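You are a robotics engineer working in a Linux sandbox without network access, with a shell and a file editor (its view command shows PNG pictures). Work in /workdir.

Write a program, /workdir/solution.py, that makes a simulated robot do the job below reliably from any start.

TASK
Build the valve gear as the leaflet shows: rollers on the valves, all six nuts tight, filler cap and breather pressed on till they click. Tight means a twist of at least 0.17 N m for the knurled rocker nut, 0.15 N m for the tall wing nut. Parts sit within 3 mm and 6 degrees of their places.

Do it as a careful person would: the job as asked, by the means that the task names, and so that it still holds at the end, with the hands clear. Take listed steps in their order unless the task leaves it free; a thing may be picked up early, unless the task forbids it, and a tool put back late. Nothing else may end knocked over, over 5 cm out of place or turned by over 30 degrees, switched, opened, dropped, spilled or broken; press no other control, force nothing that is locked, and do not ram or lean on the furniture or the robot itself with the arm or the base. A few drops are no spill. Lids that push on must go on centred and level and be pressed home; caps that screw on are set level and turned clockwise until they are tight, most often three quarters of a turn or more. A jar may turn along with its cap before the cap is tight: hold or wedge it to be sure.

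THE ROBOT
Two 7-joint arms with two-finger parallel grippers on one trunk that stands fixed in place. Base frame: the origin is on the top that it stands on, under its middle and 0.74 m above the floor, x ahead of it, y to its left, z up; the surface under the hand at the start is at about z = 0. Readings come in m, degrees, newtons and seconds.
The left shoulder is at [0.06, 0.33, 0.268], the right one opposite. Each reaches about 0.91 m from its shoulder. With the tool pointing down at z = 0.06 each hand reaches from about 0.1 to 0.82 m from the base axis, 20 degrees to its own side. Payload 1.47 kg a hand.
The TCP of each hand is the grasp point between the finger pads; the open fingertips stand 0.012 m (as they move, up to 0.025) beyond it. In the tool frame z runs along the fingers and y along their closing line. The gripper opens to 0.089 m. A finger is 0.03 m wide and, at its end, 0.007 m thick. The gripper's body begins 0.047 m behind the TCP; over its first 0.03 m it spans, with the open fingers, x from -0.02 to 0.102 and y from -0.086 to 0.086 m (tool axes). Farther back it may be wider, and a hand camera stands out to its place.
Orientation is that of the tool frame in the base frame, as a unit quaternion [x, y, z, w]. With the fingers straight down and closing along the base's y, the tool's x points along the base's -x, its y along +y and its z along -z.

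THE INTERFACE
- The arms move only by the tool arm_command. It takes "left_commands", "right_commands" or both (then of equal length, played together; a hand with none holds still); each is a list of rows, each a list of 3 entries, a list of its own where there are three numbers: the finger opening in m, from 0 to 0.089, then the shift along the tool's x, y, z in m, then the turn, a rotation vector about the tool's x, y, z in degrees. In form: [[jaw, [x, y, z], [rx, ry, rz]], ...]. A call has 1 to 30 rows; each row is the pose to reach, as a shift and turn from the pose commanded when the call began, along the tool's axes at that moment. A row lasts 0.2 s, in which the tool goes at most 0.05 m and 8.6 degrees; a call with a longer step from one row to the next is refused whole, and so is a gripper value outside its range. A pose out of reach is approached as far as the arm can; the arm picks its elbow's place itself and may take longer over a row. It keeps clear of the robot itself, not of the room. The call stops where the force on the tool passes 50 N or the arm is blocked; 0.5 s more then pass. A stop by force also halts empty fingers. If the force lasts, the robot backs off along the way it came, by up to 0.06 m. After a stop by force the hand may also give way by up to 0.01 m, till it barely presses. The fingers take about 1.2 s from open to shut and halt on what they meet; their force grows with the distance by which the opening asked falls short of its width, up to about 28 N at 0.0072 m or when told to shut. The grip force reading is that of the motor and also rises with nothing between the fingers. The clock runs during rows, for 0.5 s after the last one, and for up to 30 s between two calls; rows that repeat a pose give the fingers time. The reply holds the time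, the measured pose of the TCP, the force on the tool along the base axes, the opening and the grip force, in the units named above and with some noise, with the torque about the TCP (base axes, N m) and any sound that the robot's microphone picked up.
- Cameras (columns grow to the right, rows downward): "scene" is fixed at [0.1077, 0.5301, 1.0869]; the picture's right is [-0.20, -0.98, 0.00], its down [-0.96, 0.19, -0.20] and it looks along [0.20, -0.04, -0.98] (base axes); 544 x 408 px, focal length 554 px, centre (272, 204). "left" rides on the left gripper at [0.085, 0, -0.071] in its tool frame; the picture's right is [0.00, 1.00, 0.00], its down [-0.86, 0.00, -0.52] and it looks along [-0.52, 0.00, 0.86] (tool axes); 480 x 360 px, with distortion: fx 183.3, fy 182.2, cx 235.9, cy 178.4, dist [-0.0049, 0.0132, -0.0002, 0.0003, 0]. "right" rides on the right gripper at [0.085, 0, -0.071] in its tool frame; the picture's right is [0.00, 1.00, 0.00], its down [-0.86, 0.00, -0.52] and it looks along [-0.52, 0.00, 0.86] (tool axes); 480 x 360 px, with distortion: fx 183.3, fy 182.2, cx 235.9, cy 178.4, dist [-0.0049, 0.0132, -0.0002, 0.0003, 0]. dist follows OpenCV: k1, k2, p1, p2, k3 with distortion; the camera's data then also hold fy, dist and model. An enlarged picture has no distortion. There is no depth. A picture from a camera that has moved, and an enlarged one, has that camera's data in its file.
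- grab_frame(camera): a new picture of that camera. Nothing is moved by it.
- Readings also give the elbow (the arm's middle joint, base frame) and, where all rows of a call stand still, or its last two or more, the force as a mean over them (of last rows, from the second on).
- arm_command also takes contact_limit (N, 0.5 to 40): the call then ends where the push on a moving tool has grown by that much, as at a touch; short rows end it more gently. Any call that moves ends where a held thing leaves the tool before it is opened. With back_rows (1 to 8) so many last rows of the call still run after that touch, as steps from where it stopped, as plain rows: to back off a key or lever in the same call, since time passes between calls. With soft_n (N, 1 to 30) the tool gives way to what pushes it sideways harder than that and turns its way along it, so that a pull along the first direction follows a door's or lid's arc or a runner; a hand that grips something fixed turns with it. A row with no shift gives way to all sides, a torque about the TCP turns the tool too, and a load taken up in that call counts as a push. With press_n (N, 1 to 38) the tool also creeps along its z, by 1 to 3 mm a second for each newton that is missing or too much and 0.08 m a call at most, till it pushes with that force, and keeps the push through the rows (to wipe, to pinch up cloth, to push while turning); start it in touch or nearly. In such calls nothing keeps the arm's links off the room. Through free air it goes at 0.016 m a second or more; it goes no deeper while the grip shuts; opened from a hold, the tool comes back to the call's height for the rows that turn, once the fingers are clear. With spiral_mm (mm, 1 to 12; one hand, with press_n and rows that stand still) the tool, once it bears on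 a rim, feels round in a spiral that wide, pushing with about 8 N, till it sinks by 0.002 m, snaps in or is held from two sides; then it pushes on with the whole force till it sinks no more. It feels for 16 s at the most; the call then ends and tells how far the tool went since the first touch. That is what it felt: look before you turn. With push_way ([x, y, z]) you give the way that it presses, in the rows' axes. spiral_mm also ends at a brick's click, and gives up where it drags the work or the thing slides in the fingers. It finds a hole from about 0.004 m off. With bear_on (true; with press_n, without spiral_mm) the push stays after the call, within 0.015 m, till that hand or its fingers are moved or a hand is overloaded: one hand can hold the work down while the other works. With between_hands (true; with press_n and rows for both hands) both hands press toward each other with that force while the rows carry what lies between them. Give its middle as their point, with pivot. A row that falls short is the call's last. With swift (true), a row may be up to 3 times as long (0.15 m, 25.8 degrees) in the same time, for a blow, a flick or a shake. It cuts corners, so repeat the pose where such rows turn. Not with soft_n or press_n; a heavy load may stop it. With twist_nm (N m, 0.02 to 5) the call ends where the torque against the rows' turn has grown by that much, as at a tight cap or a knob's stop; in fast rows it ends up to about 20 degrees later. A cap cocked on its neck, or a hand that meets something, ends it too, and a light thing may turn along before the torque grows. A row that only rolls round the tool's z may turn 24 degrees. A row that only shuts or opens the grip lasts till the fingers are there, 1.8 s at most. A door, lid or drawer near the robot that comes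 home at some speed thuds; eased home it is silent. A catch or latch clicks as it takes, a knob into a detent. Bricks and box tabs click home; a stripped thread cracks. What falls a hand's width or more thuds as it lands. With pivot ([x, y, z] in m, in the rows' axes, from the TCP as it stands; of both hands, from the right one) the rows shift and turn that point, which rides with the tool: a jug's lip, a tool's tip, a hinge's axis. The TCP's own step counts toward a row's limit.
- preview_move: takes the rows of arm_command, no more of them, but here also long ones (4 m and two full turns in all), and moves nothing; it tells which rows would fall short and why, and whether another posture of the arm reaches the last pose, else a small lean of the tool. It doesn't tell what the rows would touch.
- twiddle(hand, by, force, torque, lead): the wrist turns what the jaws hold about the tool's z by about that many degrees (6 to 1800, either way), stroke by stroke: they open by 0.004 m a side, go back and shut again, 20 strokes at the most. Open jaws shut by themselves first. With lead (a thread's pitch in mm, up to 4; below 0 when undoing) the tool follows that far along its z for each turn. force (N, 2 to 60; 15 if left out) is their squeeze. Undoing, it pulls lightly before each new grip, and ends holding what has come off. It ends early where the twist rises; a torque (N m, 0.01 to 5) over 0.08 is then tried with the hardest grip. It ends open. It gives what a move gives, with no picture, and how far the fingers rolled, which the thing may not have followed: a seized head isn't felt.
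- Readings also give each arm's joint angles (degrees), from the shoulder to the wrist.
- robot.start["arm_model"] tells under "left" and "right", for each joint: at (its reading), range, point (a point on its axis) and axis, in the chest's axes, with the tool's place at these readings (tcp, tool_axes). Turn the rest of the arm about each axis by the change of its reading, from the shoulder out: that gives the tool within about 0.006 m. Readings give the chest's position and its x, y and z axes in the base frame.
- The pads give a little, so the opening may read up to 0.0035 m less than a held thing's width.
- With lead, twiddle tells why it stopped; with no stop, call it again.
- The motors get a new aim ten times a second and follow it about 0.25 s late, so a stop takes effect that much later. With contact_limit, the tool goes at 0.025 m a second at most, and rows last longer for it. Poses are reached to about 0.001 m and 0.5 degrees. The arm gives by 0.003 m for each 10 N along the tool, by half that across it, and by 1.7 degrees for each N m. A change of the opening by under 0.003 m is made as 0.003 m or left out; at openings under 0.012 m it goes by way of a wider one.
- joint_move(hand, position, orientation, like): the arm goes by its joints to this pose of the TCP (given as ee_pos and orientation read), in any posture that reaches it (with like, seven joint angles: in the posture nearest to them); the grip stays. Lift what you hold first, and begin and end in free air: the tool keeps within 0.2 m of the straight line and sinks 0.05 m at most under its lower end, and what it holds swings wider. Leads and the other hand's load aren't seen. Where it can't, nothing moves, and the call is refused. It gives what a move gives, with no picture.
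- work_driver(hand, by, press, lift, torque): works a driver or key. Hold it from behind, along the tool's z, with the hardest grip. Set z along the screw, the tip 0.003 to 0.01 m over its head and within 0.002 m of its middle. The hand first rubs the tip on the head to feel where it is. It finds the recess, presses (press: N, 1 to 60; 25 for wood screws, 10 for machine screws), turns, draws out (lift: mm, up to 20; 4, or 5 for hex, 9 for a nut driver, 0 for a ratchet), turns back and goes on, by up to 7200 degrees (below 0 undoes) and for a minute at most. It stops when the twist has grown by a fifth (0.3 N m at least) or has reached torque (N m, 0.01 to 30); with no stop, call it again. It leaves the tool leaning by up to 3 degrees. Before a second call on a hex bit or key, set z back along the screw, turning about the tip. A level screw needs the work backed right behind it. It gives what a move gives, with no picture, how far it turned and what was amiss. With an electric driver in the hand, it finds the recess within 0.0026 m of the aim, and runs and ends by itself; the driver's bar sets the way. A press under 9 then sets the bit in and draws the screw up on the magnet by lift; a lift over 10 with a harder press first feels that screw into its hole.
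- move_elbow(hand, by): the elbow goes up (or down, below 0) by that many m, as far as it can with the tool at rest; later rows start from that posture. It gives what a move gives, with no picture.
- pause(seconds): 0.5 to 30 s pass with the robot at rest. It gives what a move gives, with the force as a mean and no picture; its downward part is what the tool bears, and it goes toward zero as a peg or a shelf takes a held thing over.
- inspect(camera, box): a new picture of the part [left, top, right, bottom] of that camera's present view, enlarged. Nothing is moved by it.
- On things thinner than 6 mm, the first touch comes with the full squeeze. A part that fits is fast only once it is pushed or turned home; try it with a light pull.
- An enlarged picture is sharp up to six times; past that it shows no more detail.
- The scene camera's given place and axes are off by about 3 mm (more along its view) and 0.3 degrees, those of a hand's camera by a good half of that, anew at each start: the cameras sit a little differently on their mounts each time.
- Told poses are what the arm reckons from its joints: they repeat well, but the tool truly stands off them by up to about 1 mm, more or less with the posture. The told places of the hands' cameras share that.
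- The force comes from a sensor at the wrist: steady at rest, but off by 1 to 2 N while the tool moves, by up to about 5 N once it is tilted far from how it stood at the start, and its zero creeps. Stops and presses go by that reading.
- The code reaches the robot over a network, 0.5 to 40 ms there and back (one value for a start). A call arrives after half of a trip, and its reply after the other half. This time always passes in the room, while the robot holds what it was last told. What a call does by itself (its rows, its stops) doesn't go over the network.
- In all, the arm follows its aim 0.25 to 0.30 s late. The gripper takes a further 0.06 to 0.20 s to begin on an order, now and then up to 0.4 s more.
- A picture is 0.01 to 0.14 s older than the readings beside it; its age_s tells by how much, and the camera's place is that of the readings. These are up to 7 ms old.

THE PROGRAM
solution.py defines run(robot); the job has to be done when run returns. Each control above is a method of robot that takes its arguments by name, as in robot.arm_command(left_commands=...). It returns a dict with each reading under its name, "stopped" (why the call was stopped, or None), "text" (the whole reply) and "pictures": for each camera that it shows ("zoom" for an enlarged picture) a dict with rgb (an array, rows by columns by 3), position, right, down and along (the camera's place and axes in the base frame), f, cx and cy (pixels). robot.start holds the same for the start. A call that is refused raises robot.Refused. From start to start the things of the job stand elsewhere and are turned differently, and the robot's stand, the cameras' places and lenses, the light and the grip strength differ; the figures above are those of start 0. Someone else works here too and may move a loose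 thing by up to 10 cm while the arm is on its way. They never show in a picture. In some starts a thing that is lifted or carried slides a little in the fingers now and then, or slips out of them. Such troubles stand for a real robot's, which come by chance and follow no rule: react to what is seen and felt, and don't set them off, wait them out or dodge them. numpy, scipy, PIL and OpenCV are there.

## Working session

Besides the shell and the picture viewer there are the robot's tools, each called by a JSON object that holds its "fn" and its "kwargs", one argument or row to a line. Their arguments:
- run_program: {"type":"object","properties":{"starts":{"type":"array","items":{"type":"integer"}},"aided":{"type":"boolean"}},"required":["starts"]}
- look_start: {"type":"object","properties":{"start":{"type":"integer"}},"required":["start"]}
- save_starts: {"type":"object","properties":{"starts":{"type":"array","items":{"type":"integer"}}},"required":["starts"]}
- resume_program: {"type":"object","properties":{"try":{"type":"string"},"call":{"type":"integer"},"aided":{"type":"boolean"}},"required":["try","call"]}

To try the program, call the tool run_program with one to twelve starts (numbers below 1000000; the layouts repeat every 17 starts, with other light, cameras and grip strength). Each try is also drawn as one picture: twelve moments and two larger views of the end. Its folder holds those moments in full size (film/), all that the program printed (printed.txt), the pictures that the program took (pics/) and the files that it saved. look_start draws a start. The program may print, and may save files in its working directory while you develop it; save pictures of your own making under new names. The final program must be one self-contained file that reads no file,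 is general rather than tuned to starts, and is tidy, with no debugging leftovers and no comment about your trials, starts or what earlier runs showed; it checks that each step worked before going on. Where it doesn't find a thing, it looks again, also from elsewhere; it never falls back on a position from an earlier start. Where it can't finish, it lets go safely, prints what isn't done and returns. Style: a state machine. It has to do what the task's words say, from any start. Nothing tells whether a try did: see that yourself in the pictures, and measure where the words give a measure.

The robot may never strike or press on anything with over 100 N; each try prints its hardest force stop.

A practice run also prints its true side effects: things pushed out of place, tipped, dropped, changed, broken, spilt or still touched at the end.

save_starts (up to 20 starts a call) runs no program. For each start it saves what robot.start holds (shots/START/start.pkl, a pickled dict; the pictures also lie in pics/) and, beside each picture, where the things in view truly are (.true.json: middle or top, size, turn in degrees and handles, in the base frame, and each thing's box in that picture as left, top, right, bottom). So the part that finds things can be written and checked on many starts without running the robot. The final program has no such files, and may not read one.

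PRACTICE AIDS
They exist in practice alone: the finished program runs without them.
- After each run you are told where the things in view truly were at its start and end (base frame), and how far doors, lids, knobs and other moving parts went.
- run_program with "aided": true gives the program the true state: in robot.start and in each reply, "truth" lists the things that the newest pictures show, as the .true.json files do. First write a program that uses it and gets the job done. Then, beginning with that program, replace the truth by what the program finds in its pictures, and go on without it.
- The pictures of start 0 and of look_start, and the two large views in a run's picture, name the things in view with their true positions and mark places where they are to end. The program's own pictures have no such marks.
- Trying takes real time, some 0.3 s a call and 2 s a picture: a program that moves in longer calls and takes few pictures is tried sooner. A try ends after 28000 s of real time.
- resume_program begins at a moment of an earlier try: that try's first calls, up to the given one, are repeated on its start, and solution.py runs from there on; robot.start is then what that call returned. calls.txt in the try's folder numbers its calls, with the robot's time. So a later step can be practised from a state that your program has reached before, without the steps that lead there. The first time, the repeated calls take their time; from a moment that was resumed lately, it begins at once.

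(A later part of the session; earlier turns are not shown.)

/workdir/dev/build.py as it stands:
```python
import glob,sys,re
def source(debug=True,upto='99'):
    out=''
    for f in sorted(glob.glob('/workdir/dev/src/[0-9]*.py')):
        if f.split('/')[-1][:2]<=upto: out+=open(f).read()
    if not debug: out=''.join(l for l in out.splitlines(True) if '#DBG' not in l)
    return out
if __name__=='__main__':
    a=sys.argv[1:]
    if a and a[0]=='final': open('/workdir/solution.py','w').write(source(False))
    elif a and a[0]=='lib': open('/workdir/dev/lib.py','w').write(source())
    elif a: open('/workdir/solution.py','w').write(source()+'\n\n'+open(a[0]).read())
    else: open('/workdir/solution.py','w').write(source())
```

```bash
cd /workdir; grep -n "TROUBLE" runs/024_start59/log.txt | head; awk '/PICK .* rocker/{c++} c>=1' runs/024_start59/log.txt | grep -n -E "hold|true|lowered|spiral|turns|TROUBLE|PICK|FIT|LAY|head" | cut -c1-260 | head -70
```

```text
234:TROUBLE PICK the rocker did not come up
257:TROUBLE LAY_DOWN the arm fell short by 0.128 m: None
262:TROUBLE LAY_DOWN the arm fell short by 0.025 m: None
267:TROUBLE LAY_DOWN the arm fell short by 0.025 m: None
272:TROUBLE LAY_DOWN the arm fell short by 0.025 m: None
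277:TROUBLE LAY_DOWN the arm fell short by 0.025 m: None
282:TROUBLE LAY_DOWN the arm fell short by 0.025 m: None
287:TROUBLE LAY_DOWN the arm fell short by 0.025 m: None
292:TROUBLE LAY_DOWN the arm fell short by 0.025 m: None
297:TROUBLE LAY_DOWN the arm fell short by 0.025 m: None
1:367 cpu63 PICK 14 rocker
4:  true [-0.3  1.3 -3.6] yaw -1 tilt 39/8.2
5:  hold 275 <(306.4,426.7,61.3) yaw -69.3 tilt 8.1 m36 e0.39 t0.47> [-0.4 -0.1 -0. ] [ 0.  -0.  -0.7] <(304.3,430.7,58.9) yaw -67.3 tilt 32.6 m171 e0.72 t0.65> [-5.1  0.8  2. ] [ -2.3 -25.6  -1.3]
6:380 cpu63 FIT 14 rocker
8:  true [-0.1  0.  -0.1] yaw -0 tilt 7/0.4
9:  hold 285 <(289.5,232.8,106.0) yaw -0.1 tilt 0.4 m234 e0.74 t0.91> [-0.5  0.2  0.3] [-0.  -0.   0.2] <(288.8,232.7,105.0) yaw 0.0 tilt 3.0 m244 e0.77 t0.92> [-1.7  0.4  0.7] [-0.4 -2.6 -0.1]
10:  head <(290.3,292.1,0.4) yaw -0.0 tilt 0.0 m1555 e0.64 t0.80> [ 0.4 -0.8  0.3] error 0.7
11:  lowered 0 to 12.0 [ 0.6 -1.9  0.2] [0.15, 0.21, 0.11] None
12:  spiral_mm to 4.5 None [ 1.2 -0.8  0.1]
13:  turns to 4.5 None [ 1.2 -1.   0.3]
14:  true [-0.8  0.8  1.1] yaw 0 tilt 7/0.3
15:  hold 292 <(290.8,232.4,107.2) yaw -0.1 tilt 0.3 m234 e0.73 t0.92> [ 0.  -0.2  0.3] [-0.  -0.1  0.1] <(289.7,232.3,106.4) yaw 0.1 tilt 4.3 m248 e0.78 t0.92> [-1.3 -0.1  0.3] [-0.4 -4.5 -0.1]
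16:  head <(290.5,292.6,0.1) yaw -0.0 tilt 0.1 m1553 e0.65 t0.79> [ 0.6 -0.3  0. ] error 0.4
17:  lowered 1 to 11.6 [ 1.  -1.3  0.2] [0.14, 0.16, 0.1] None
18:  spiral_mm to 7.5 None [ 0.7 -0.7  0.1]
19:  turns to 7.5 None [ 0.6 -0.8  0.2]
20:  true [-0.4  0.8  1.6] yaw -0 tilt 7/0.2
21:  hold 300 <(290.0,232.3,106.6) yaw 0.3 tilt 0.2 m237 e0.74 t0.92> [-0.2 -0.   0.1] [-0.  -0.1  0. ] <(289.0,232.2,106.2) yaw 0.5 tilt 4.4 m247 e0.77 t0.92> [-1.3  0.1 -0.1] [-0.4 -4.4 -0.2]
22:  head <(290.2,292.5,0.2) yaw -0.0 tilt 0.1 m1581 e0.65 t0.80> [ 0.4 -0.5  0.1] error 0.4
23:  lowered 2 to 12.1 [ 3.7 -1.9  1.4] [0.13, 0.14, 0.09] None
24:  spiral_mm to 3.7 None [-5.2 11.5  1.3]
25:  turns to 0.5 stopped in row 19 (left hand): the force on the tool passed its limit at 59 N (the readings are from after the stop); the commanded pose is now the measured one [ 1.7  2.9 -1.3]
35:473 cpu70 PICK 13 rocker
38:  true [-0.6  0.2  0.2] yaw -0 tilt 0/0.1
39:  hold 329 <(371.9,623.6,55.1) yaw 179.2 tilt 0.2 m135 e0.63 t0.58> [0.  0.3 0.2] [0.1 0.  0. ] <(370.8,624.3,54.2) yaw 179.1 tilt 3.0 m141 e0.64 t0.59> [-1.1 -0.5  1.1] [ 2.9 -0.7  0.1]
40:489 cpu70 FIT 13 rocker
42:  true [ 0.5 -0.1 -0.7] yaw 0 tilt 0/0.3
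43:  hold 336 <(290.6,273.2,106.0) yaw -0.3 tilt 0.3 m139 e0.61 t0.63> [-0.3  0.   0.2] [ 0.   0.1 -0.1] <(291.6,273.1,105.0) yaw -0.3 tilt 0.7 m146 e0.63 t0.64> [-1.3 -0.   1.2] [ 0.3 -0.5 -0.1]
44:  head <(289.7,293.0,0.2) yaw 0.1 tilt 0.1 m1499 e0.59 t0.76> [-0.1  0.1  0.2] error 0.9
45:  lowered 0 to 0.1 [-0.6  0.8  0.3] [-0.11, -0.05, 0.01] stopped in row 18 (left hand): the force on the tool changed by as much as was asked; the commanded pose now lies on the row's line, as far along as the tool got
54:513 cpu75 PICK 12 rocker
57:  true [-0.9 -0.2 -0.3] yaw 1 tilt 0/0.4
58:  hold 356 <(326.7,494.1,63.6) yaw 0.5 tilt 0.4 m141 e0.64 t0.60> [0.1 0.2 0.3] [ 0.   0.1 -0.4] <(326.7,494.1,63.3) yaw 0.6 tilt 0.7 m144 e0.65 t0.61> [0.  0.2 0.5] [ 0.3  0.4 -0.5]
59:533 cpu76 FIT 12 rocker
60:  true [-0.1  0.3  0.2] yaw 0 tilt 0/0.1
61:  hold 360 <(289.6,312.7,105.8) yaw 0.1 tilt 0.2 m165 e0.63 t0.74> [-0.2 -0.   0.5] [ 0.   0.1 -0.2] <(288.5,312.7,104.6) yaw 0.1 tilt 0.3 m171 e0.65 t0.74> [-1.3 -0.   1.7] [ 0.1 -0.4 -0.3]
62:  head <(289.9,292.2,-0.1) yaw -0.0 tilt 0.2 m1306 e0.63 t0.74> [ 0.  -0.7 -0.1] error 0.7
63:  lowered 0 to 0.3 [-0.2  0.7  0.4] [-0.08, -0.01, 0.01] stopped in row 18 (left hand): the force on the tool changed by as much as was asked; the commanded pose now lies on the row's line, as far along as the tool got
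73:556 cpu80 PICK 11 rocker
77:TROUBLE PICK the rocker did not come up
79:  holding 0.0  (189.4,352.2,58.8) yaw 47.6 tilt 0.2v
92:614 cpu89 PICK 11 rocker
96:  true [0.1 0.  0.2] yaw 150 tilt 90/89.7
97:  hold 416 <(178.9,349.3,64.9) yaw 48.6 tilt 89.9 m113 e0.75 t0.67> [-0.3  0.2  0. ] [ 0.1 -0.1  0.6] <(179.4,350.4,65.5) yaw 47.7 tilt 89.9v m115 e0.77 t0.67> [ 0.4 -0.1 -1.1] [0.4 0.1 1.5]
98:630 cpu90 LAY_DOWN 11 rocker
100:TROUBLE LAY_DOWN the arm fell short by 0.128 m: None
102:  holding 0.0159  (160.1,-4.8,201.6) yaw 5.8 tilt 53.6v
103:639 cpu90 LAY_DOWN 11 rocker
105:TROUBLE LAY_DOWN the arm fell short by 0.025 m: None
107:  holding 0.0159  (160.1,-4.8,201.6) yaw 5.8 tilt 53.6v
108:644 cpu90 LAY_DOWN 11 rocker
110:TROUBLE LAY_DOWN the arm fell short by 0.025 m: None
112:  holding 0.0159  (160.1,-4.8,201.6) yaw 5.8 tilt 53.6v
113:649 cpu91 LAY_DOWN 11 rocker
115:TROUBLE LAY_DOWN the arm fell short by 0.025 m: None
117:  holding 0.0159  (160.1,-4.8,201.6) yaw 5.8 tilt 53.6v
118:655 cpu91 LAY_DOWN 11 rocker
120:TROUBLE LAY_DOWN the arm fell short by 0.025 m: None
122:  holding 0.0159  (160.1,-4.8,201.6) yaw 5.8 tilt 53.6v
123:660 cpu91 LAY_DOWN 11 rocker
125:TROUBLE LAY_DOWN the arm fell short by 0.025 m: None
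127:  holding 0.0159  (160.1,-4.8,201.6) yaw 5.8 tilt 53.6v
128:666 cpu91 LAY_DOWN 11 rocker
130:TROUBLE LAY_DOWN the arm fell short by 0.025 m: None
132:  holding 0.0159  (160.1,-4.8,201.6) yaw 5.8 tilt 53.6v
133:671 cpu92 LAY_DOWN 11 rocker
135:TROUBLE LAY_DOWN the arm fell short by 0.025 m: None
137:  holding 0.0159  (160.1,-4.8,201.6) yaw 5.8 tilt 53.6v
138:676 cpu92 LAY_DOWN 11 rocker
140:TROUBLE LAY_DOWN the arm fell short by 0.025 m: None
```

```bash
cd /workdir; cat dev/src/15_dbg.py; cat dev/resume.py dev/sim.py | head -120; ls dev
```

```text
import time as _time, os as _os, pickle as _pickle  #DBG
_T0 = _time.time()  #DBG
def say(*a): print(*a, file=open('log.txt', 'a'))  #DBG
def show(T): return f'({T[0,3]*1e3:.1f},{T[1,3]*1e3:.1f},{T[2,3]*1e3:.1f}) yaw {yaw_of(T):.1f} tilt {min(tilt_of(T), 180 - tilt_of(T)):.1f}{"v" if tilt_of(T) > 90 else ""}'  #DBG
def trace(arm, rows, options): open('trace.txt', 'a').write(f"{arm.reply['t']:.1f} {_time.time()-_T0:.0f} {arm.side[0]} n{len(rows)} {options or ''} {show(arm.T)} w{arm.width} F{arm.force.tolist()} T{arm.reply[arm.side+'_torque']} q{np.round(arm.q).astype(int).tolist()} " + ' | '.join(l[:300] for l in arm.reply['text'].split('\n') if not l.startswith(('left', 'right', 'chest', 't:'))) + '\n')  #DBG
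def note_picture(arm, p, reply):  #DBG
    p.name = int(max((f.split('_')[0] for f in _os.listdir('pics')), key=int))  #DBG
    p.truth = reply.get('truth')  #DBG
    open('pictures.txt', 'a').write(repr(dict(n=p.name, t=arm.reply['t'], tool=arm.T.round(5).tolist(), width=arm.width, mount=arm.mount.round(5).tolist(), truth=p.truth)) + '\n')  #DBG
class _Pack(_pickle.Pickler):  #DBG
    def persistent_id(s, o):  #DBG
        if isinstance(o, Kind): return ('kind', LEAFLET_ORDER.index(o))  #DBG
        if isinstance(o, State): return ('state', o.name)  #DBG
        if isinstance(o, Picture): return ('eye', o.T.tolist())  #DBG
        if o is s.robot: return ('robot', 0)  #DBG
        if o is s.shape: return ('shape', 0)  #DBG
    def reducer_override(s, o):  #DBG
        if isinstance(o, type) and o.__name__ in globals() and globals()[o.__name__] is o and o.__module__ == Kind.__module__: return eval, (o.__name__,)  #DBG
        return NotImplemented  #DBG
class _Unpack(_pickle.Unpickler):  #DBG
    def persistent_load(s, i):  #DBG
        if i[0] == 'eye': p = Picture.__new__(Picture); p.T = np.array(i[1]); return p  #DBG
        return LEAFLET_ORDER[i[1]] if i[0] == 'kind' else State[i[1]] if i[0] == 'state' else s.robot if i[0] == 'robot' else Bench(s.feet).robot  #DBG
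    def find_class(s, m, n): return (lambda name: globals()[name]) if n == 'eval' else super().find_class(m, n)  #DBG
def checkpoint(job, state):  #DBG
    import io, zlib; f = io.BytesIO(); p = _Pack(f); p.robot, p.shape = job.arm.robot, job.bench.robot  #DBG
    keep = [(a, a.reply, a.lens) for a in (job.arm, job.idle_arm)]  #DBG
    for a, r, l in keep: a.reply, a.lens = {k: v for k, v in r.items() if k not in ('pictures', 'arm_model', 'truth')}, dict(l, rgb=np.zeros((360, 480, 0), np.uint8))  #DBG
    p.dump((job, state))  #DBG
    for a, r, l in keep: a.reply, a.lens = r, l  #DBG
    _pickle.dump(dict(t=job.arm.reply['t'], state=state.name, steps=len(job.steps), feet=job.bench.feet, blob=zlib.compress(f.getvalue())), open('states.pkl', 'ab'))  #DBG
def restore(d, robot=None):  #DBG
    import io, zlib; u = _Unpack(io.BytesIO(zlib.decompress(d['blob']))); u.robot, u.feet = robot, d['feet']  #DBG
    return u.load()  #DBG
def true_of(picture, part):  #DBG
    c = [t for t in picture.truth or [] if part.kind.name.split()[-1] in t['name'].split() and ('guide' in t['name']) == ('guide' in part.kind.name) and ('nut' in t['name']) == ('nut' in part.kind.name)]  #DBG
    if not c: return ''  #DBG
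    t = min(c, key=lambda t: span(t['centre'], part.centre))  #DBG
    return f"{((np.array(t['centre']) - part.centre) / MM).round(1)} yaw {wrap(t['yaw'] + 90 - yaw_of(part.T)):.0f} tilt {t.get('tilt')}/{tilt_of(part.T):.1f}"  #DBG
"""resume.py RUN TIME [STATE] [extra.py]: builds solution.py to go on from the checkpoint at that time"""
import sys,pickle,base64,os
sys.path.insert(0,'/workdir/dev'); import build
def states(run):
    f=open(f'/workdir/runs/{run}/states.pkl','rb'); out=[]
    try:
        while True: out.append(pickle.load(f))
    except EOFError: return out
if __name__=='__main__':
    run,t=sys.argv[1],float(sys.argv[2]); rest=sys.argv[3:]
    extra=''.join(open(a).read() for a in rest if a.endswith('.py')); names=[a for a in rest if not a.endswith('.py')]
    d=min((d for d in states(run) if not names or d['state']==names[0]),key=lambda d:abs(d['t']-t))
    calls=[l.split() for l in open(f'/workdir/runs/{run}/calls.txt') if l[0].isdigit()]
    n=[c for c in calls if float(c[1])<=d['t']+0.051][-1]
    code=f'''

def run(robot):
    import base64
    job, state = restore(_pickle.loads(base64.b64decode({base64.b64encode(pickle.dumps(d))!r})), robot)
    job.arm.read(robot.start)
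    if 'prepare' in globals(): state = prepare(job, state)
    job.run(state)
'''
    open('/workdir/solution.py','w').write(build.source()+code+'\n\n'+extra)
    print(d['t'],d['state'],d['steps'],'-> call',n)
from dv import *
import pickle
class FakeArm(Arm):
    def __init__(s,d,bench):
        s.chain=Chain.__new__(Chain); s.chain.__dict__.update(d['chain']); s.q=d['q']; s.T=s.aim=d['T']; s.bench=bench; s.load=None; s.width=s.opening=0.04; s.previews=0; s.side='left'
    def reaches(s,T,opening):
        s.previews+=1; return s.chain.off_foot(T[None])[0]>0.011
def scene(d):
    b=Bench(d['feet']); b.station=d['station']
    b.parts=[Part(LEAFLET_ORDER[k],T,fitted=f,measured=m) for k,T,f,m in d['parts']]
    for p in b.parts: p.T=shift(z=max(0.0,-carry(p.T,p.shape.cloud)[:,2].min()))@p.T
    steps=[(k,s) for k in LEAFLET_ORDER for s in k.seats][-d['steps']:]
    part=b.parts[d['i']]
    return FakeArm(d,b),part,(b.station@steps[0][1] if steps[0][0] is part.kind else None)
def tell(arm,part,f):
    if not f: return 'NONE'
    grip=[g for g in part.kind.grips if abs(g.width*MM-f.width)<1e-6]
    b=max(bite(f.G[None],faces(part.shape,g,w)[0],f.width)[0] for g in grip for w in range(len(g.ways)) if abs(g.ways[w][:3,1]@f.G[:3,1])>0.999)
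    s=f"{'seat' if f.to_seat else 'move'} c{f.cost:.1f} lean {lean_of(f.T):.0f} skew {span(spin_of(f.T@inverse(part.T@f.G))):.0f} G {show(f.G)} w{f.width*1e3:.0f}/{f.opening*1e3:.0f} bite {b*1e3:.1f} foot {arm.chain.off_foot(f.T[None])[0]*1e3:.0f} gap {arm.bench.obstacles(part).gap(gripper(round(f.opening*1e3),round(f.width*1e3)).at(f.T))*1e3:.1f}"
    if not f.to_seat:
        arm.load,arm.hold,arm.held_width=part,inverse(f.G),f.width
        r=at_rest(arm); arm.load=None
        if r: P=r.T@inverse(f.G); s+=f" -> tilt {tilt_of(P):.0f} lean {lean_of(r.T):.0f} low {carry(P,part.shape.cloud)[:,2].min()*1e3:.1f} c{r.cost:.1f}"
        else: s+=' -> NO REST'
    return s
if __name__=='__main__':
    for s,d in pickle.load(open('/workdir/dev/fails022.pkl','rb')).items():
        arm,part,seat=scene(d); t=time.time(); f=at_part(arm,part,seat); t=time.time()-t
        print(s,part.kind.name,f'{t:.1f}s p{arm.previews}',tell(arm,part,f))
__pycache__
base.py
both.sh
build.py
calib0.py
calib1.py
colours.pkl
d1.py
d2.py
d3.py
d4.py
d5.py
d6.py
d7.py
d8.py
d9.py
dv.py
e1.py
e2.py
e3.py
e_close.py
e_rivals.py
e_score.py
e_spot.py
ed.py
fails022.pkl
flip.py
geo.py
ih.py
k12.npy
kin.py
lg.sh
lib.py
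mont.py
plans022.pkl
probe.pkl
reg.py
resume.py
rnd.py
sim.py
src
src_022
t.py
t1.py
t2.py
t3.py
t_survey.py
tr.sh
truth.pkl
vt.py
x1.py
```

```bash
cd /workdir; cat > /tmp/st.py <<'E'
import re,glob,collections
import numpy as np
rows=collections.defaultdict(list)
for f in sorted(glob.glob('runs/02[24]_*/log.txt')):
    kind=None;true=''
    for l in open(f):
        m=re.match(r'\d+ cpu\d+ (\w+) \d+ (.*)',l)
        if m: st,kind=m.group(1),m.group(2).strip()
        if l.startswith('  true'): true=l.strip()
        if l.startswith('  hold '):
            g=re.findall(r'm(-?\d+) e(-?[\d.]+) t(-?[\d.]+)> \[([^\]]*)\] \[([^\]]*)\]',l)
            if len(g)<2: continue
            (m0,e0,t0,_,_),(m1,e1,t1,sh,sp)=g
            sp=np.array(sp.split(),float); sh=np.array(sh.split(),float)
            rows[kind].append((float(e1)-float(e0),float(m1)-float(m0),np.linalg.norm(sp),float(e0),float(e1),float(t0),float(t1),f[5:16],st,true,sh,sp))
for k,r in rows.items():
    print('==',k,len(r), 'e0 pct',np.percentile([x[3] for x in r],[0,2,10,50]).round(2))
    for x in sorted(r,key=lambda x:-(x[0]-0.004*x[2]))[:6]:
        print('  de%.2f dm%.0f a%.0f e %.2f->%.2f t %.2f->%.2f'%x[:7],*x[7:])
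E
python3 /tmp/st.py | cut -c1-200
```

```text
== pushrod 194 e0 pct [0.44 0.52 0.54 0.61]
  de0.18 dm11 a12 e 0.60->0.78 t 0.62->0.47 024_start55 PICK true [ 1.2 -0.  -0.4] yaw -3 tilt 0/0.1 [ 1.5  0.2 -6.4] [ 0.6 12.4 -0.3]
  de0.21 dm17 a30 e 0.59->0.80 t 0.65->0.42 022_start45 PICK true [ 0.9 -0.8  0.5] yaw 6 tilt 1/0.3 [ 2.3 -0.3 -6.8] [ 0.6 30.4 -0.9]
  de0.19 dm30 a28 e 0.61->0.80 t 0.65->0.67 024_start67 PICK true [ 2.2  0.6 -0.1] yaw 6 tilt 1/0.1 [  5.5  -0.1 -12.2] [-0.2 28.4  0.2]
  de0.18 dm14 a28 e 0.60->0.78 t 0.66->0.49 022_start34 PICK true [0.1 0.8 0.8] yaw -5 tilt 0/0.3 [ 2.7  0.5 -7. ] [-0.2 27.7  0.2]
  de0.10 dm21 a8 e 0.61->0.71 t 0.83->0.84 022_start34 FIT true [ 0.7 -0.2  0.8] yaw 4 tilt 1/0.3 [ 3.9 -0.4 -1.5] [ 0.7  7.9 -0.5]
  de0.15 dm16 a21 e 0.62->0.77 t 0.54->0.49 022_start40 PICK true [ 0.2 -0.   0.6] yaw -0 tilt 1/0.3 [  3.9  -0.3 -10.6] [-0.1 20.6  0. ]
== pushrod guide 79 e0 pct [0.63 0.71 0.73 0.79]
  de0.06 dm20 a1 e 0.75->0.81 t 0.58->0.58 024_start64 PICK true [-0.3 -0.1 -2.2] yaw -0 tilt 0/0.1 [-0.9  0.1  3.1] [ 0.1 -0.5 -0.1]
  de0.05 dm14 a1 e 0.74->0.79 t 0.27->0.27 022_start44 PICK true [-0.2 -0.7  0.7] yaw 0 tilt 0/0.1 [-1.6 -0.   1.7] [ 0.3 -1.1 -0.1]
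  de0.04 dm12 a1 e 0.83->0.87 t 0.81->0.82 024_start53 PICK true [-0.5 -0.  -0.2] yaw 1 tilt 0/0.4 [-1.4  0.3  1.8] [0.2 0.9 0.3]
  de0.04 dm12 a2 e 0.79->0.83 t 0.71->0.72 024_start57 PICK true [-0.4 -0.1  0.2] yaw 1 tilt 0/0.2 [-1.3 -0.1  1.3] [-0.3 -1.6 -0.2]
  de0.04 dm6 a2 e 0.79->0.83 t 0.27->0.26 024_start59 PICK true [ 0.1 -0.8 -0.9] yaw -180 tilt 2/0.1 [-0.2  0.1  1.6] [-0.1  1.6 -0.4]
  de0.04 dm13 a2 e 0.81->0.85 t 0.85->0.86 022_start34 PICK true [-0.4  0.2  0.1] yaw -180 tilt 0/0.1 [-1.2 -0.2  1.3] [ 0.2 -1.7 -0. ]
== rocker 127 e0 pct [0.24 0.41 0.58 0.64]
  de0.39 dm176 a2 e 0.24->0.63 t 0.47->0.78 022_start39 FIT true [ 2.3  0.4 -5.1] yaw 0 tilt 2/0.2 [ 1.1 -0.2  8. ] [ 0.3 -1.5  0.1]
  de0.30 dm109 a11 e 0.39->0.69 t 0.51->0.63 024_start62 PICK true [ 0.1 -0.2 -0.2] yaw 0 tilt 10/0.1 [2.4 0.1 0.3] [ 0.4 10.8 -0.2]
  de0.33 dm135 a26 e 0.39->0.72 t 0.47->0.65 024_start59 PICK true [-0.3  1.3 -3.6] yaw -1 tilt 39/8.2 [-5.1  0.8  2. ] [ -2.3 -25.6  -1.3]
  de0.24 dm89 a8 e 0.42->0.66 t 0.69->0.72 022_start37 FIT true [-0.3 -0.7  1.5] yaw -0 tilt 9/0.2 [-2.2  0.3 -0.4] [-1.1 -8.2  0.1]
  de0.22 dm90 a9 e 0.48->0.70 t 0.74->0.79 022_start37 PICK true [-0.6 -1.3  1.3] yaw -1 tilt 18/9.1 [-3.   0.3 -0.1] [-0.8 -8.5  0.7]
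  de0.07 dm16 a0 e 0.50->0.57 t 0.52->0.51 024_start63 FIT true [ 1.  -0.1  0.7] yaw -0 tilt 0/0.3 [-3.2  0.   3.5] [-0.1 -0.1 -0.2]
== knurled nut 93 e0 pct [0.52 0.58 0.62 0.69]
  de0.14 dm20 a4 e 0.66->0.80 t 1.00->0.99 024_start53 PICK true [-0.4  0.2  0.6] yaw -35 tilt 1/5.1 [-2.   0.4  1.1] [-0.8 -3.5  2. ]
  de0.10 dm14 a2 e 0.64->0.74 t 0.72->0.76 022_start44 PICK true [ 1.1 -0.8 -0.6] yaw -30 tilt 0/0.3 [-2.1 -0.2  2.7] [ 0.   1.8 -0. ]
  de0.10 dm17 a2 e 0.58->0.68 t 0.93->0.98 024_start53 FIT true [ 0.1  0.8 -0. ] yaw 51 tilt 0/0.2 [-2.1 -0.1  2.8] [ 1.   1.7 -0.3]
  de0.09 dm14 a2 e 0.68->0.77 t 0.92->0.96 024_start57 FIT true [-0.9 -0.2 -1.2] yaw 172 tilt 0/0.3 [-1.4 -0.1  2. ] [-0.3  1.7  0.2]
  de0.09 dm15 a2 e 0.74->0.83 t 0.86->0.91 024_start53 PICK true [-0.6 -0.5 -0.5] yaw 101 tilt 0/0.4 [-1.3  0.1  1.9] [ 0.2  1.7 -0.4]
  de0.08 dm12 a2 e 0.66->0.74 t 0.92->0.95 024_start53 PICK true [-0.7  0.7 -0.4] yaw 52 tilt 1/0.3 [-1.2  0.2  1.6] [ 1.1  1.6 -0.3]
== gasket 20 e0 pct [0.63 0.63 0.66 0.72]
  de0.10 dm100 a2 e 0.63->0.73 t 0.93->0.93 024_start64 FIT true [ 0.2 -0.4 -1. ] yaw -0 tilt 2/0.1 [0.1 0.1 0.9] [-0.5  1.7 -0.1]
  de0.02 dm13 a1 e 0.71->0.73 t 0.95->0.95 024_start63 PICK true [-0.3  0.2  0.3] yaw -0 tilt 0/0.4 [-0.2  0.1 -0. ] [-0.5 -0.5 -0.1]
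  de0.02 dm41 a1 e 0.69->0.71 t 0.93->0.94 024_start57 PICK true [ 0.  -0.  -0.3] yaw 0 tilt 0/1.2 [-0.1  0.1  0.2] [-1.1 -0.3  0. ]
  de0.01 dm1 a0 e 0.76->0.77 t 0.94->0.94 024_start52 PICK true [ 0.1 -0.9  0.7] yaw 0 tilt 7/7.4 [ 0.5 -0.1 -0.5] [-0.1 -0.2  0. ]
  de0.01 dm-4 a0 e 0.73->0.74 t 0.97->0.97 024_start65 PICK true [ 0.1  0.2 -0.2] yaw 0 tilt 0/0.4 [-0.1  0.2 -0.4] [ 0.  -0.3 -0.1]
  de0.01 dm34 a1 e 0.72->0.73 t 0.95->0.95 022_start37 PICK true [-0.  -0.5  0.4] yaw -0 tilt 0/0.2 [-0.2  0.8 -0.1] [-0.4  0.1 -0.3]
== cover 28 e0 pct [0.21 0.22 0.24 0.5 ]
  de0.06 dm136 a2 e 0.42->0.48 t 0.76->0.78 022_start44 FIT true [ 0.1 -1.2  1.7] yaw -1 tilt 2/0.2 [ 2.6 -0.  -0.8] [0.  1.6 0.7]
  de0.07 dm-50 a5 e 0.22->0.29 t 0.75->0.63 022_start44 FIT true [-1.1 -0.6  6.3] yaw -5 tilt 0/0.1 [ 7.4  1.  -9.3] [-0.7 -5.2  0. ]
  de0.07 dm130 a7 e 0.21->0.28 t 0.71->0.74 022_start44 FIT true [-1.1 -0.6  3.4] yaw -4 tilt 3/0.1 [4.5 0.3 3.4] [0.  7.2 0.8]
  de0.06 dm89 a6 e 0.25->0.31 t 0.68->0.68 022_start44 FIT true [-2.7 -1.6  2.9] yaw -3 tilt 5/0.2 [11.6  0.1 -5.9] [-0.6  5.7  0.5]
  de0.02 dm89 a0 e 0.71->0.73 t 0.77->0.77 024_start52 FIT true [-0.5 -1.2  0.8] yaw 0 tilt 0/0.2 [-0.   0.   0.1] [-0.1 -0.1 -0. ]
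  de0.04 dm21 a6 e 0.26->0.30 t 0.68->0.65 022_start44 FIT true [-2.  -1.1  2.7] yaw -2 tilt 4/0.2 [10.4  0.  -4.5] [-0.3  5.8  0.4]
== wing nut 26 e0 pct [0.42 0.45 0.52 0.57]
  de0.05 dm11 a1 e 0.42->0.47 t 0.67->0.65 022_start44 FIT true [  0.5 -37.1 -17.9] yaw -80 tilt 0/0.5 [ 2.6 -0.2 -5.6] [ 0.4 -0.4 -0.2]
  de0.04 dm6 a1 e 0.65->0.69 t 0.51->0.49 024_start52 PICK true [ 35.8 107.5 -14.9] yaw 12 tilt 0/0.1 [-0.6  0.2  1.8] [-0.2  1.1 -0.2]
  de0.04 dm6 a1 e 0.54->0.58 t 0.51->0.51 022_start44 PICK true [ 36.7 107.5 -15. ] yaw -3 tilt 0/0.1 [-1.9  0.5  3.7] [-0.4  1.1 -0.7]
  de0.03 dm5 a1 e 0.56->0.59 t 0.52->0.50 024_start57 PICK true [ 36.8 107.7 -14.9] yaw -34 tilt 0/0.2 [-1.3  0.1  1.9] [-0.2  0.6 -0.9]
  de0.03 dm5 a1 e 0.53->0.56 t 0.67->0.67 024_start65 FIT true [  0.4 -35.3 -18. ] yaw 97 tilt 0/0.1 [-1.2 -0.3  2.3] [ 0.3  1.3 -0.2]
  de0.02 dm4 a0 e 0.49->0.51 t 0.69->0.68 024_start57 FIT true [ -0.1 -35.1 -17.9] yaw -167 tilt 0/0.2 [ 2.  -0.2 -3.8] [ 0.2 -0.1 -0.3]
== breather 18 e0 pct [0.29 0.35 0.47 0.55]
  de0.15 dm42 a3 e 0.55->0.70 t 0.93->0.99 024_start65 PICK true [-3.3  0.1  4.4] [-1.  -2.1 -1.3]
  de0.14 dm35 a2 e 0.48->0.62 t 0.92->0.96 022_start44 PICK true [-3.2 -0.1  3.5] [-0.  -2.4 -0.1]
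  de0.20 dm50 a20 e 0.29->0.49 t 0.58->0.65 024_start65 PICK true [-4.4 -7.6  1.3] [ 4.6 -5.4 19. ]
  de0.13 dm-2 a11 e 0.57->0.70 t 0.47->0.33 024_start65 PICK true [-4.8  0.2 12.7] [ 0.3 10.5 -0. ]
  de0.09 dm21 a1 e 0.54->0.63 t 0.95->0.98 024_start52 PICK true [-3.6 -0.7  3.4] [-0.8 -0.4  0.7]
  de0.07 dm18 a0 e 0.46->0.53 t 0.98->0.99 024_start62 PICK true [-3.1 -0.1  4. ] [ 0.1  0.3 -0.1]
== filler cap 15 e0 pct [0.46 0.46 0.48 0.58]
  de0.25 dm51 a3 e 0.46->0.71 t 0.91->0.95 022_start44 PICK true [-3.2  0.2  2.4] [-0.1  3.1 -0.1]
  de0.20 dm37 a4 e 0.49->0.69 t 0.88->0.92 024_start52 FIT true [-1.9 -0.1  1.5] [-0.7  3.8  0.1]
  de0.17 dm34 a3 e 0.47->0.64 t 0.53->0.56 024_start57 FIT true [-3.4 -0.3  2.7] [-0.4  2.7  2.1]
  de0.15 dm36 a3 e 0.52->0.67 t 0.66->0.71 024_start57 FIT true [-4.  -0.5  3.3] [-0.4 -3.1 -0.3]
  de0.12 dm43 a4 e 0.58->0.70 t 0.85->0.93 024_start63 FIT true [-5.5  0.2  4.6] [-0.4 -3.9  0.7]
  de0.11 dm25 a4 e 0.61->0.72 t 0.83->0.86 024_start52 PICK true [-2.5 -0.3  1.1] [ 0.7  3.6 -0.1]
```

```bash
cd /workdir; cat dev/dv.py | head -70; sed -n 1,260p dev/src/40_vision.py | grep -n "^def \|^class \|    def "; grep -h -A3 -E "(PICK|FIT) [0-9]+ (filler cap|breather)" runs/024_start52/log.txt | grep -E "hold|PICK|FIT" | cut -c1-230;  grep -E "hold" runs/024_start52/log.txt | tail -5 | cut -c1-230
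```

```text
import sys,json,glob,pickle,time
sys.path.insert(0,'/workdir/dev')
import build
exec(compile(build.source(),'/workdir/dev/lib.py','exec'))
open('/workdir/dev/lib.py','w').write(build.source())
from PIL import Image
np.set_printoptions(precision=4,suppress=True,linewidth=170)
def rundir(run): return glob.glob(f'/workdir/runs/{run:03d}_*')[0]
def raw(run,n):
    f=glob.glob(f'{rundir(run)}/pics/{n:03d}_*.png')[0]
    d=json.load(open(f[:-4]+'.json')); d['rgb']=np.array(Image.open(f).convert('RGB')); return d
def load(run,n,mount=None): return Picture(raw(run,n),mount)
def overlay(p,items,k=2,gain=1,crop=None,others=None):
    im=p.rgb if gain==1 else (255*(p.rgb/255.)**(1/gain)).astype(np.uint8)
    im=cv2.resize(im,None,fx=k,fy=k,interpolation=cv2.INTER_CUBIC); allp=[]
    for j,(s,T) in enumerate(items):
        _,px,n=p.outline(s,T,others); allp.append(px)
        for u in (px+0.5)*k-0.5: cv2.circle(im,tuple(np.round(u*16).astype(int).tolist()),14,[(0,255,255),(255,0,255),(0,255,0)][j%3],-1,cv2.LINE_AA,4)
    if crop is not None and len(np.vstack(allp)):
        a=np.vstack(allp); lo=np.maximum(0,(a.min(0)-crop)*k).astype(int); hi=((a.max(0)+crop)*k).astype(int); im=im[lo[1]:hi[1],lo[0]:hi[0]]
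    return im
def save(ims,cols=1,out='/workdir/v/a.png',cell=None,labels=None):
    if cell: ims=[cv2.resize(i,None,fx=min(cell[0]/i.shape[1],cell[1]/i.shape[0]),fy=min(cell[0]/i.shape[1],cell[1]/i.shape[0]),interpolation=cv2.INTER_AREA) for i in ims]
    h=max(i.shape[0] for i in ims); w=max(i.shape[1] for i in ims); cols=min(cols,len(ims))
    M=np.zeros((h*((len(ims)+cols-1)//cols),w*cols,3),np.uint8)
    for k,i in enumerate(ims):
        M[(k//cols)*h:(k//cols)*h+i.shape[0],(k%cols)*w:(k%cols)*w+i.shape[1]]=i
        if labels: cv2.putText(M,str(labels[k]),((k%cols)*w+3,(k//cols)*h+13),cv2.FONT_HERSHEY_SIMPLEX,0.42,(0,255,255),1,cv2.LINE_AA)
    Image.fromarray(M).save(out)
def say(*a): print(*a)
TR=pickle.load(open('/workdir/dev/truth.pkl','rb'))
class Run:
    def __init__(s,name):
        s.d=f'/workdir/runs/{name}'; s.start=int(name.split('start')[-1]); s.meta={}
        for l in open(s.d+'/pictures.txt'): m=eval(l); s.meta[m['n']]=m
        s.log=open(s.d+'/log.txt').read().split('\n'); s.mount=None; s.H=shift(*TR[s.start%17]['H'],0)
        if os.path.exists(s.d+'/cal.pkl'): s.H,s.mount=pickle.load(open(s.d+'/cal.pkl','rb'))
    def pic(s,n):
        f=glob.glob(f'{s.d}/pics/{n:03d}_*.png')[0]; d=json.load(open(f[:-4]+'.json')); d['rgb']=np.array(Image.open(f).convert('RGB')); m=s.meta[n]
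        p=Picture(d,np.array(m['tool']),m['width'],np.array(m['mount']) if s.mount is None else s.mount); p.name=n; p.tool=np.array(m['tool']); p.truth=m.get('truth'); p.width=m['width']; return p
    def heads(s): return [s.pic(int(l.split()[1])) for l in s.log if l.startswith('head ')]
    def survey(s): return [s.pic(int(l.split()[1])) for l in s.log if l[:1].isdigit()]
    def closes(s,name=''):
        for l in s.log:
            if l.startswith('close') and name in l:
                c=np.array(eval('['+l.split('[')[1])); ns=eval('['+l.split('[')[2]); nm=l[6:l.index('[')-1]
                th=[x for x in s.things() if x['name']==nm and span(x['centre'],c)<0.003]
                yield nm,c,(th[0] if th else None),[s.pic(n) for n in ns]
    def things(s): return pickle.load(open(s.d+'/things.pkl','rb'))
    def bench(s):
        b=Bench([np.array([0.06,0.33,0]),np.array([0.06,-0.33,0])]); b.station=s.H; return b
import os
D13=[f'013_start{s}' for s in (18,19,20,21,22,23,24,25,26,28,30,33)]
5:class Picture:
8:    def __init__(self, data, tool, width, mount):
19:    def eye(self):
22:    def project(self, points):
30:    def ray(self, pixel):
33:    def on_level(self, pixel, height):
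38:    def inside(self, pixels, border=3):
41:    def scale(self, point):
45:    def blockers(self, others):
49:    def tones(self):
54:    def tints(self):
73:    def ridges(self):
84:    def spread_ridges(self, sigma):
91:    def outline(self, shape, T, others=None):
99:    def edges_across(self, pixels, normals, tolerance):
123:def ramp(value, zero, one):
127:def sample(image, pixels):
134:def edge_equations(picture, shape, T, others, tolerance):
148:def stiffness(slack, axes=np.eye(3)):
154:def difference(T, start, shape):
158:def refine(pictures, shape, T, belief, others=None, prior=None, tolerances=(1.5, 1.0, 0.7, 0.5, 0.35, 0.35)):
167:def box_of_shifts(reach, step, axes=np.eye(3)):
176:def edge_lengths(pixels, normals, every, width):
185:def edge_scores(picture, shape, T, shifts, blur, others):
198:def edges_found(picture, shape, T, others):
208:def tint_scores(picture, shape, T, shifts, others):
222:def merit(edges, length, tint, area):
227:def merits(pictures, shape, T, shifts, blur, others):
232:def slide(pictures, shape, T, shifts, blur, others=None):
238:def calibrate(pictures, station):
2465 cpu232 PICK 2 breather
2498 cpu235 PICK 2 breather
2513 cpu235 FIT 2 breather
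  hold 1165 <(290.2,341.2,134.6) yaw 14.8 tilt 0.2 m187 e0.70 t0.95> [ 0.2 -0.1 -0.2] [ 0.  -0.1 -0. ] <(290.4,341.2,134.9) yaw 16.1 tilt 0.2 m190 e0.72 t0.95> [ 0.4 -0.2 -0.5] [ 0.2 -0.2 -1.3]
2540 cpu237 PICK 1 filler cap
2554 cpu237 FIT 1 filler cap
  hold 1191 <(289.0,393.3,142.8) yaw 14.7 tilt 0.1 m138 e0.49 t0.88> [-1.2 -0.   1. ] [0.  0.2 0. ] <(288.4,393.5,142.2) yaw 14.6 tilt 3.6 m175 e0.69 t0.92> [-1.9 -0.1  1.5] [-0.7  3.8  0.1]
  hold 1142 <(354.9,300.1,55.1) yaw 9.0 tilt 0.2 m144 e0.54 t0.95> [-0.3 -0.1  0.4] [-0.1 -0.   0.2] <(351.2,301.0,52.8) yaw 8.6 tilt 1.0 m165 e0.63 t0.98> [-3.6 -0.7  3.4] [-0.8 -0.4  0.7]
  hold 1161 <(449.5,293.6,54.6) yaw 2.9 tilt 0.0 m138 e0.55 t0.92> [-0.4 -0.1  0.7] [-0.1 -0.   0. ] <(448.8,295.1,53.1) yaw 2.8 tilt 0.5 m148 e0.58 t0.94> [-2.  -0.3  2.2] [ 0.3 -0.4  0. ]
  hold 1165 <(290.2,341.2,134.6) yaw 14.8 tilt 0.2 m187 e0.70 t0.95> [ 0.2 -0.1 -0.2] [ 0.  -0.1 -0. ] <(290.4,341.2,134.9) yaw 16.1 tilt 0.2 m190 e0.72 t0.95> [ 0.4 -0.2 -0.5] [ 0.2 -0.2 -1.3]
  hold 1187 <(257.2,183.7,76.5) yaw -22.3 tilt 0.1 m142 e0.61 t0.83> [-0.7 -0.3  0.1] [-0.  -0.1 -0. ] <(256.1,185.1,75.5) yaw -22.2 tilt 3.9 m167 e0.72 t0.86> [-2.5 -0.3  1.1] [ 0.7  3.6 -0.1]
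  hold 1191 <(289.0,393.3,142.8) yaw 14.7 tilt 0.1 m138 e0.49 t0.88> [-1.2 -0.   1. ] [0.  0.2 0. ] <(288.4,393.5,142.2) yaw 14.6 tilt 3.6 m175 e0.69 t0.92> [-1.9 -0.1  1.5] [-0.7  3.8  0.1]
```

```bash
cd /workdir; cat dev/src/40_vision.py
```

```text
# ---------------------------------------------------------------- pictures

class Picture:
    """A picture of the hand camera, with the tool's pose and opening; `mount` corrects the told camera frame."""

    def __init__(self, data, tool, width, mount):
        self.rgb = np.asarray(data["rgb"], np.uint8)
        u, _, vt = np.linalg.svd(np.array([data["right"], data["down"], data["along"]], float).T)
        self.told = pose(carry(tool, CAMERA[:3, 3]), u @ vt)
        self.T, self.hand = self.told @ mount, gripper(round(width / MM)).at(tool)
        self.f = np.array([data["f"], data.get("fy", data["f"])], float)
        self.middle = np.array([data["cx"], data["cy"]], float) - 0.5
        self.dist = data.get("dist")
        self.size, self.spreads = np.array(self.rgb.shape[1::-1]), {}

    @property
    def eye(self):
        return self.T[:3, 3]

    def project(self, points):
        v = (np.asarray(points) - self.eye) @ self.T[:3, :3]
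        xy = v[..., :2] / np.maximum(v[..., 2:], 1e-3)
        if self.dist is not None:
            r2 = np.minimum((xy ** 2).sum(-1, keepdims=True), 4.0)
            xy = xy * (1 + r2 * (self.dist[0] + r2 * self.dist[1]))
        return xy * self.f + self.middle

    def ray(self, pixel):
        return unit(self.T[:3, :3] @ np.append((np.asarray(pixel) - self.middle) / self.f, 1))

    def on_level(self, pixel, height):
        """The point at that height which a pixel shows."""
        ray = self.ray(pixel)
        return self.eye + ray * (height - self.eye[2]) / min(ray[2], -0.05)

    def inside(self, pixels, border=3):
        return ((pixels >= border) & (pixels <= self.size - 1 - border)).all(-1)

    def scale(self, point):
        """Pixels to the metre at that point."""
        return self.f[0] / max((point - self.eye) @ self.T[:3, 2], 0.02)

    def blockers(self, others):
        return self.hand if others is None else others + self.hand

    @cached_property
    def tones(self):
        """The picture on a logarithmic scale, on which edges count alike in light and in shade."""
        return np.log(cv2.GaussianBlur(self.rgb.astype(np.float32), (0, 0), 0.9) + 18)

    @cached_property
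    def tints(self):
        """How well each pixel suits each colour, from 0 to 1; colours are judged against the bench's green."""
        r, g, b = cv2.split(np.log(cv2.GaussianBlur(self.rgb.astype(np.float32), (0, 0), 1.0) + 8))
        hues = np.dstack([r - g, g - b, (r + g + b) / 3])
        bare = (r - g < 0.06) & (g - b > 0.15) & (g - b < 0.5) & (2 * g - r - b > 0.24) & (g > 3.8)
        hues = hues - (np.median(hues[bare], 0) if bare.sum() > 3000 else BENCH_GREEN)
        local = cv2.blur(cv2.blur(np.dstack([hues * bare[..., None], bare]), (61, 61)), (61, 61))
        warm, yellow, light = cv2.split(hues - local[..., :3] / (local[..., 3:] + 0.03))
        green = (ramp(yellow - warm, -0.22, -0.12) * ramp(yellow, 0.22, 0.12) * ramp(light, -1.4, -1.0)
                 * ramp(light, 0.4, 0.25))
        grey = (1 - green) * ramp(yellow, 0.25, 0.1) * ramp(warm, 0.5, 0.35)
        golden = ramp(yellow, 0.12, 0.25) * ramp(yellow - 1.3 * warm, -0.05, 0.1)
        dark, bright = grey * ramp(light, 0.3, 0.1), ramp(light, 0.15, 0.3)
        return {"green": green, "steel": grey, "dark": dark, "black": dark, "cream": grey * ramp(light, -0.1, 0.2),
                "gold": np.maximum(golden, 0.35 + 0.5 * bright - 0.35 * dark), "yellow": golden,
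                "blue": grey * ramp(yellow, 0.1, -0.35), "red": ramp(warm - yellow, 0.3, 0.6),
                "cork": ramp(warm, 0.17, 0.27) * ramp(yellow - 0.45 * warm, -0.12, 0.0) * (1 - golden)}

    @cached_property
    def ridges(self):
        """Thin lines along the edges, as two channels that hold twice the edge's direction."""
        gx, gy = (cv2.Sobel(self.tones, cv2.CV_32F, dx, 1 - dx, scale=0.125) for dx in (1, 0))
        xx, yy, xy = (gx * gx).sum(2), (gy * gy).sum(2), (gx * gy).sum(2)
        power, way = xx + yy, 0.5 * np.arctan2(2 * xy, xx - yy)
        here = np.dstack(np.meshgrid(*map(np.arange, self.size)))
        across = np.dstack([np.cos(way), np.sin(way)])
        crest = (power >= sample(power, here + across)) & (power > sample(power, here - across))
        weight = crest * np.abs(across).max(2) / (power + EDGE_CONTRAST ** 2)
        return np.dstack([(xx - yy) * weight, 2 * xy * weight]).astype(np.float32)

    def spread_ridges(self, sigma):
        sigma = max(0.8, round(sigma * 2) / 2)
        if sigma not in self.spreads:
            blurred = cv2.GaussianBlur(self.ridges, (0, 0), sigma) * np.float32(2.6 * sigma)
            self.spreads[sigma] = blurred / np.maximum(1, np.linalg.norm(blurred, axis=2, keepdims=True))
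        return self.spreads[sigma]

    def outline(self, shape, T, others=None):
        """The shape's visible edge points, their pixels and the edges' normals in the picture."""
        points, tangents = shape.edges_seen(T, self.eye, self.blockers(others))
        pixels = self.project(points)
        along = self.project(points + 0.1 * MM * tangents) - pixels
        keep = self.inside(pixels) & (np.linalg.norm(along, axis=1) > 0.02 * MM * self.scale(T[:3, 3]))
        return points[keep], pixels[keep], unit(along[keep]) @ np.array([[0, 1], [-1, 0]])

    def edges_across(self, pixels, normals, tolerance):
        """For each pixel, the offset along its normal of the likeliest edge, and a weight from 0 to 1."""
        n = int(np.clip(np.ceil(2.5 * tolerance) + 2, 4, 30))
        offsets = np.arange(-n, n + 1) * max(1.0, 2.5 * tolerance / (n - 2))
        line = pixels[:, None] + offsets[:, None] * normals[:, None]
        aside = 1.5 * normals[:, None, ::-1] * (1, -1)
        left, middle, right = (sample(self.tones, line + k * aside) for k in (-1, 0, 1))
        profile = (left + middle + right) / 3
        across = np.linalg.norm(profile[:, 2:] - profile[:, :-2], axis=2) / (offsets[2] - offsets[0])
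        along = np.linalg.norm(right - left, axis=2)[:, 2:-2] / 3
        before, peak, after = across[:, :-2], across[:, 1:-1], across[:, 2:]
        where = offsets[2:-2] + (offsets[1] - offsets[0]) * np.clip(
            0.5 * (before - after) / np.minimum(before - 2 * peak + after, -1e-9), -0.5, 0.5)
        strength = (peak >= before) & (peak > after)
        strength = strength * peak ** 2 / (peak ** 2 + EDGE_CONTRAST ** 2 + 3 * along ** 2)
        merit = strength * (peak + 1e-9) ** 0.25 * np.exp(-0.5 * (where / tolerance) ** 2)
        best = np.arange(len(pixels)), merit.argmax(1)
        return where[best], strength[best] * np.exp(-0.5 * (where[best] / tolerance) ** 2)


EDGE_CONTRAST = 0.04
BENCH_GREEN = np.float32([-0.03, 0.31, 4.7])


def ramp(value, zero, one):
    return np.clip((value - zero) / (one - zero), 0, 1)


def sample(image, pixels):
    at = np.asarray(pixels, np.float32)
    return cv2.remap(image, at[..., 0], at[..., 1], cv2.INTER_LINEAR, borderMode=cv2.BORDER_REPLICATE)


# ---------------------------------------------------------------- fitting a shape to pictures

def edge_equations(picture, shape, T, others, tolerance):
    """Normal equations for a small move of the shape about its centre."""
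    centre = carry(T, shape.centre)
    points, pixels, normals = picture.outline(shape, T, others)
    if len(points) < 6:
        return np.zeros((6, 6)), np.zeros(6)
    scale = picture.scale(centre)
    offsets, weights = picture.edges_across(pixels, normals, max(tolerance * scale, 0.9))
    slope = np.stack([((picture.project(points + 1e-5 * a) - pixels) * normals).sum(1) for a in (X, Y, Z)], 1) / 1e-5
    J = np.hstack([slope, np.cross(points - centre, slope)])
    noise = max(0.5, 0.2 * MM * scale) ** 2 * max(1.0, len(points) / 40)
    return (J.T * weights) @ J / noise, (J.T * weights) @ offsets / noise


def stiffness(slack, axes=np.eye(3)):
    """The weight of a belief that a pose is right to within slack (3 lengths in mm, 3 angles) along some axes."""
    B = np.kron(np.eye(2), axes[:3, :3])
    return B @ np.diag(1 / np.append(np.array(slack[:3]) * MM, np.radians(slack[3:])) ** 2) @ B.T


def difference(T, start, shape):
    return np.append(carry(T, shape.centre) - carry(start, shape.centre), np.radians(spin_of(T @ inverse(start))))


def refine(pictures, shape, T, belief, others=None, prior=None, tolerances=(1.5, 1.0, 0.7, 0.5, 0.35, 0.35)):
    """Moves the shape from T till its edges lie on those in the pictures, looking ever less far (mm) for them."""
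    prior = T if prior is None else prior
    for tolerance in tolerances:
        A, b = (sum(v) for v in zip(*(edge_equations(p, shape, T, others, tolerance * MM) for p in pictures)))
        T = nudge(T, np.linalg.solve(A + belief, b - belief @ difference(T, prior, shape)), carry(T, shape.centre))
    return T


def box_of_shifts(reach, step, axes=np.eye(3)):
    """A grid of shifts out to reach (three lengths, mm) along some axes."""
    ranges = [np.arange(-int(r / step), int(r / step) + 1) * step * MM for r in reach]
    return np.stack(np.meshgrid(*ranges), -1).reshape(-1, 3) @ axes[:3, :3].T


STAY = np.zeros((1, 3))


def edge_lengths(pixels, normals, every, width):
    """The length of edge (pixels) that every so many points stand for; edges that coincide are counted once."""
    at = (pixels / width).astype(np.float32)
    ways = np.column_stack([normals[:, 0] ** 2 - normals[:, 1] ** 2, 2 * normals[:, 0] * normals[:, 1]]).astype(np.float32)
    apart = (at[::every] ** 2).sum(1)[:, None] + (at ** 2).sum(1) - 2 * at[::every] @ at.T
    crowd = (np.maximum(0, 1 - apart) * np.maximum(0, ways[::every] @ ways.T)).sum(1)
    return every * width * 4 / 3 / crowd, ways[::every]


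def edge_scores(picture, shape, T, shifts, blur, others):
    """For each shift of the shape, the length of its edges that lie on the picture's; and the length in view."""
    centre = carry(T, shape.centre)
    _, pixels, normals = picture.outline(shape, T, others)
    if not len(pixels):
        return np.zeros(len(shifts)), 0
    every, scale = max(1, len(pixels) // 140), picture.scale(centre)
    lengths, ways = edge_lengths(pixels, normals, every, max(1.4 * shape.step, 1.6 * blur) * scale)
    moves = picture.project(centre + shifts) - picture.project(centre)
    found = sample(picture.spread_ridges(blur * scale), moves[:, None] + pixels[::every])
    return found.reshape(len(shifts), -1) @ (ways * lengths[:, None]).ravel() / scale, lengths.sum() / scale


def edges_found(picture, shape, T, others):
    """The length of the shape's edges that lie closely on the picture's, and the length in view."""
    _, pixels, normals = picture.outline(shape, T, others)
    if not len(pixels):
        return 0.0, 0.0
    scale = picture.scale(carry(T, shape.centre))
    lengths = edge_lengths(pixels, normals, 1, 1.4 * shape.step * scale)[0] / scale
    return picture.edges_across(pixels, normals, max(0.9, 0.5 * MM * scale))[1] @ lengths, lengths.sum()


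def tint_scores(picture, shape, T, shifts, others):
    """For each shift of the shape, the area of its skin that has the right colour; and the area in view."""
    centre = carry(T, shape.centre)
    points, colours, weights = shape.skin_seen(T, picture.eye, picture.blockers(others))
    pixels = picture.project(points)
    weights = weights * picture.inside(pixels) * (1.4 * shape.step) ** 2
    every = max(1, len(points) // (100 if len(shifts) > 1 else 2000))
    moves, scores = picture.project(centre + shifts) - picture.project(centre), np.zeros(len(shifts))
    for colour in set(colours[::every]):
        which = np.nonzero(colours[::every] == colour)[0] * every
        scores += sample(picture.tints[colour], moves[:, None] + pixels[which]) @ weights[which]
    return scores * weights.sum() / max(weights[::every].sum(), 1e-12), weights.sum()


def merit(edges, length, tint, area):
    """How much a shape explains of a picture, in millimetres of edge."""
    return (edges - 0.25 * length) / MM + 0.25 * (tint - 0.5 * area) / MM ** 2


def merits(pictures, shape, T, shifts, blur, others):
    return sum(merit(*edge_scores(p, shape, T, shifts, blur * MM, others), *tint_scores(p, shape, T, shifts, others))
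               for p in pictures)


def slide(pictures, shape, T, shifts, blur, others=None):
    """T moved by whichever of the shifts suits the edges best."""
    scores = sum(edge_scores(p, shape, T, shifts, blur * MM, others)[0] for p in pictures)
    return pose(shifts[np.argmax(scores)]) @ T


def calibrate(pictures, station):
    """Fits the head's pose and the error in the camera's mounting to pictures of the head from several sides."""
    prior = shift(*station[:2, 3]) @ turn(Z, yaw_of(station))
    A, b = np.zeros((12, 12)), np.zeros(12)
    A[:6, :6], A[6:, 6:] = stiffness((50, 50, 0.5, 0.15, 0.15, 5)), stiffness((1.7, 1.7, 1.7, 0.2, 0.2, 0.2))
    for picture in pictures:
        T = slide([picture], HEAD, station, box_of_shifts((7, 7, 0), 1), 1.2)
        T = refine([picture], HEAD, T, stiffness((5, 5, 3, 0.3, 0.3, 1)))
        measured = edge_equations(picture, HEAD, T, None, 0.4 * MM)[0]
        weight = np.linalg.inv(np.linalg.inv(measured + np.eye(6)) + np.linalg.inv(stiffness((0.6,) * 3 + (0.1,) * 3)))
        R, arm = picture.told[:3, :3], carry(T, HEAD.centre) - picture.eye
        J = np.hstack([np.eye(6), -np.block([[R, np.cross(R.T, arm).T], [np.zeros((3, 3)), R]])])
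        A, b = A + J.T @ weight @ J, b + J.T @ weight @ difference(T, prior, HEAD)
        say('  head view', picture.name, show(T))  #DBG
    answer = np.linalg.solve(A, b)
    return nudge(prior, answer[:6], carry(prior, HEAD.centre)), nudge(pose(), answer[6:], np.zeros(3))
```

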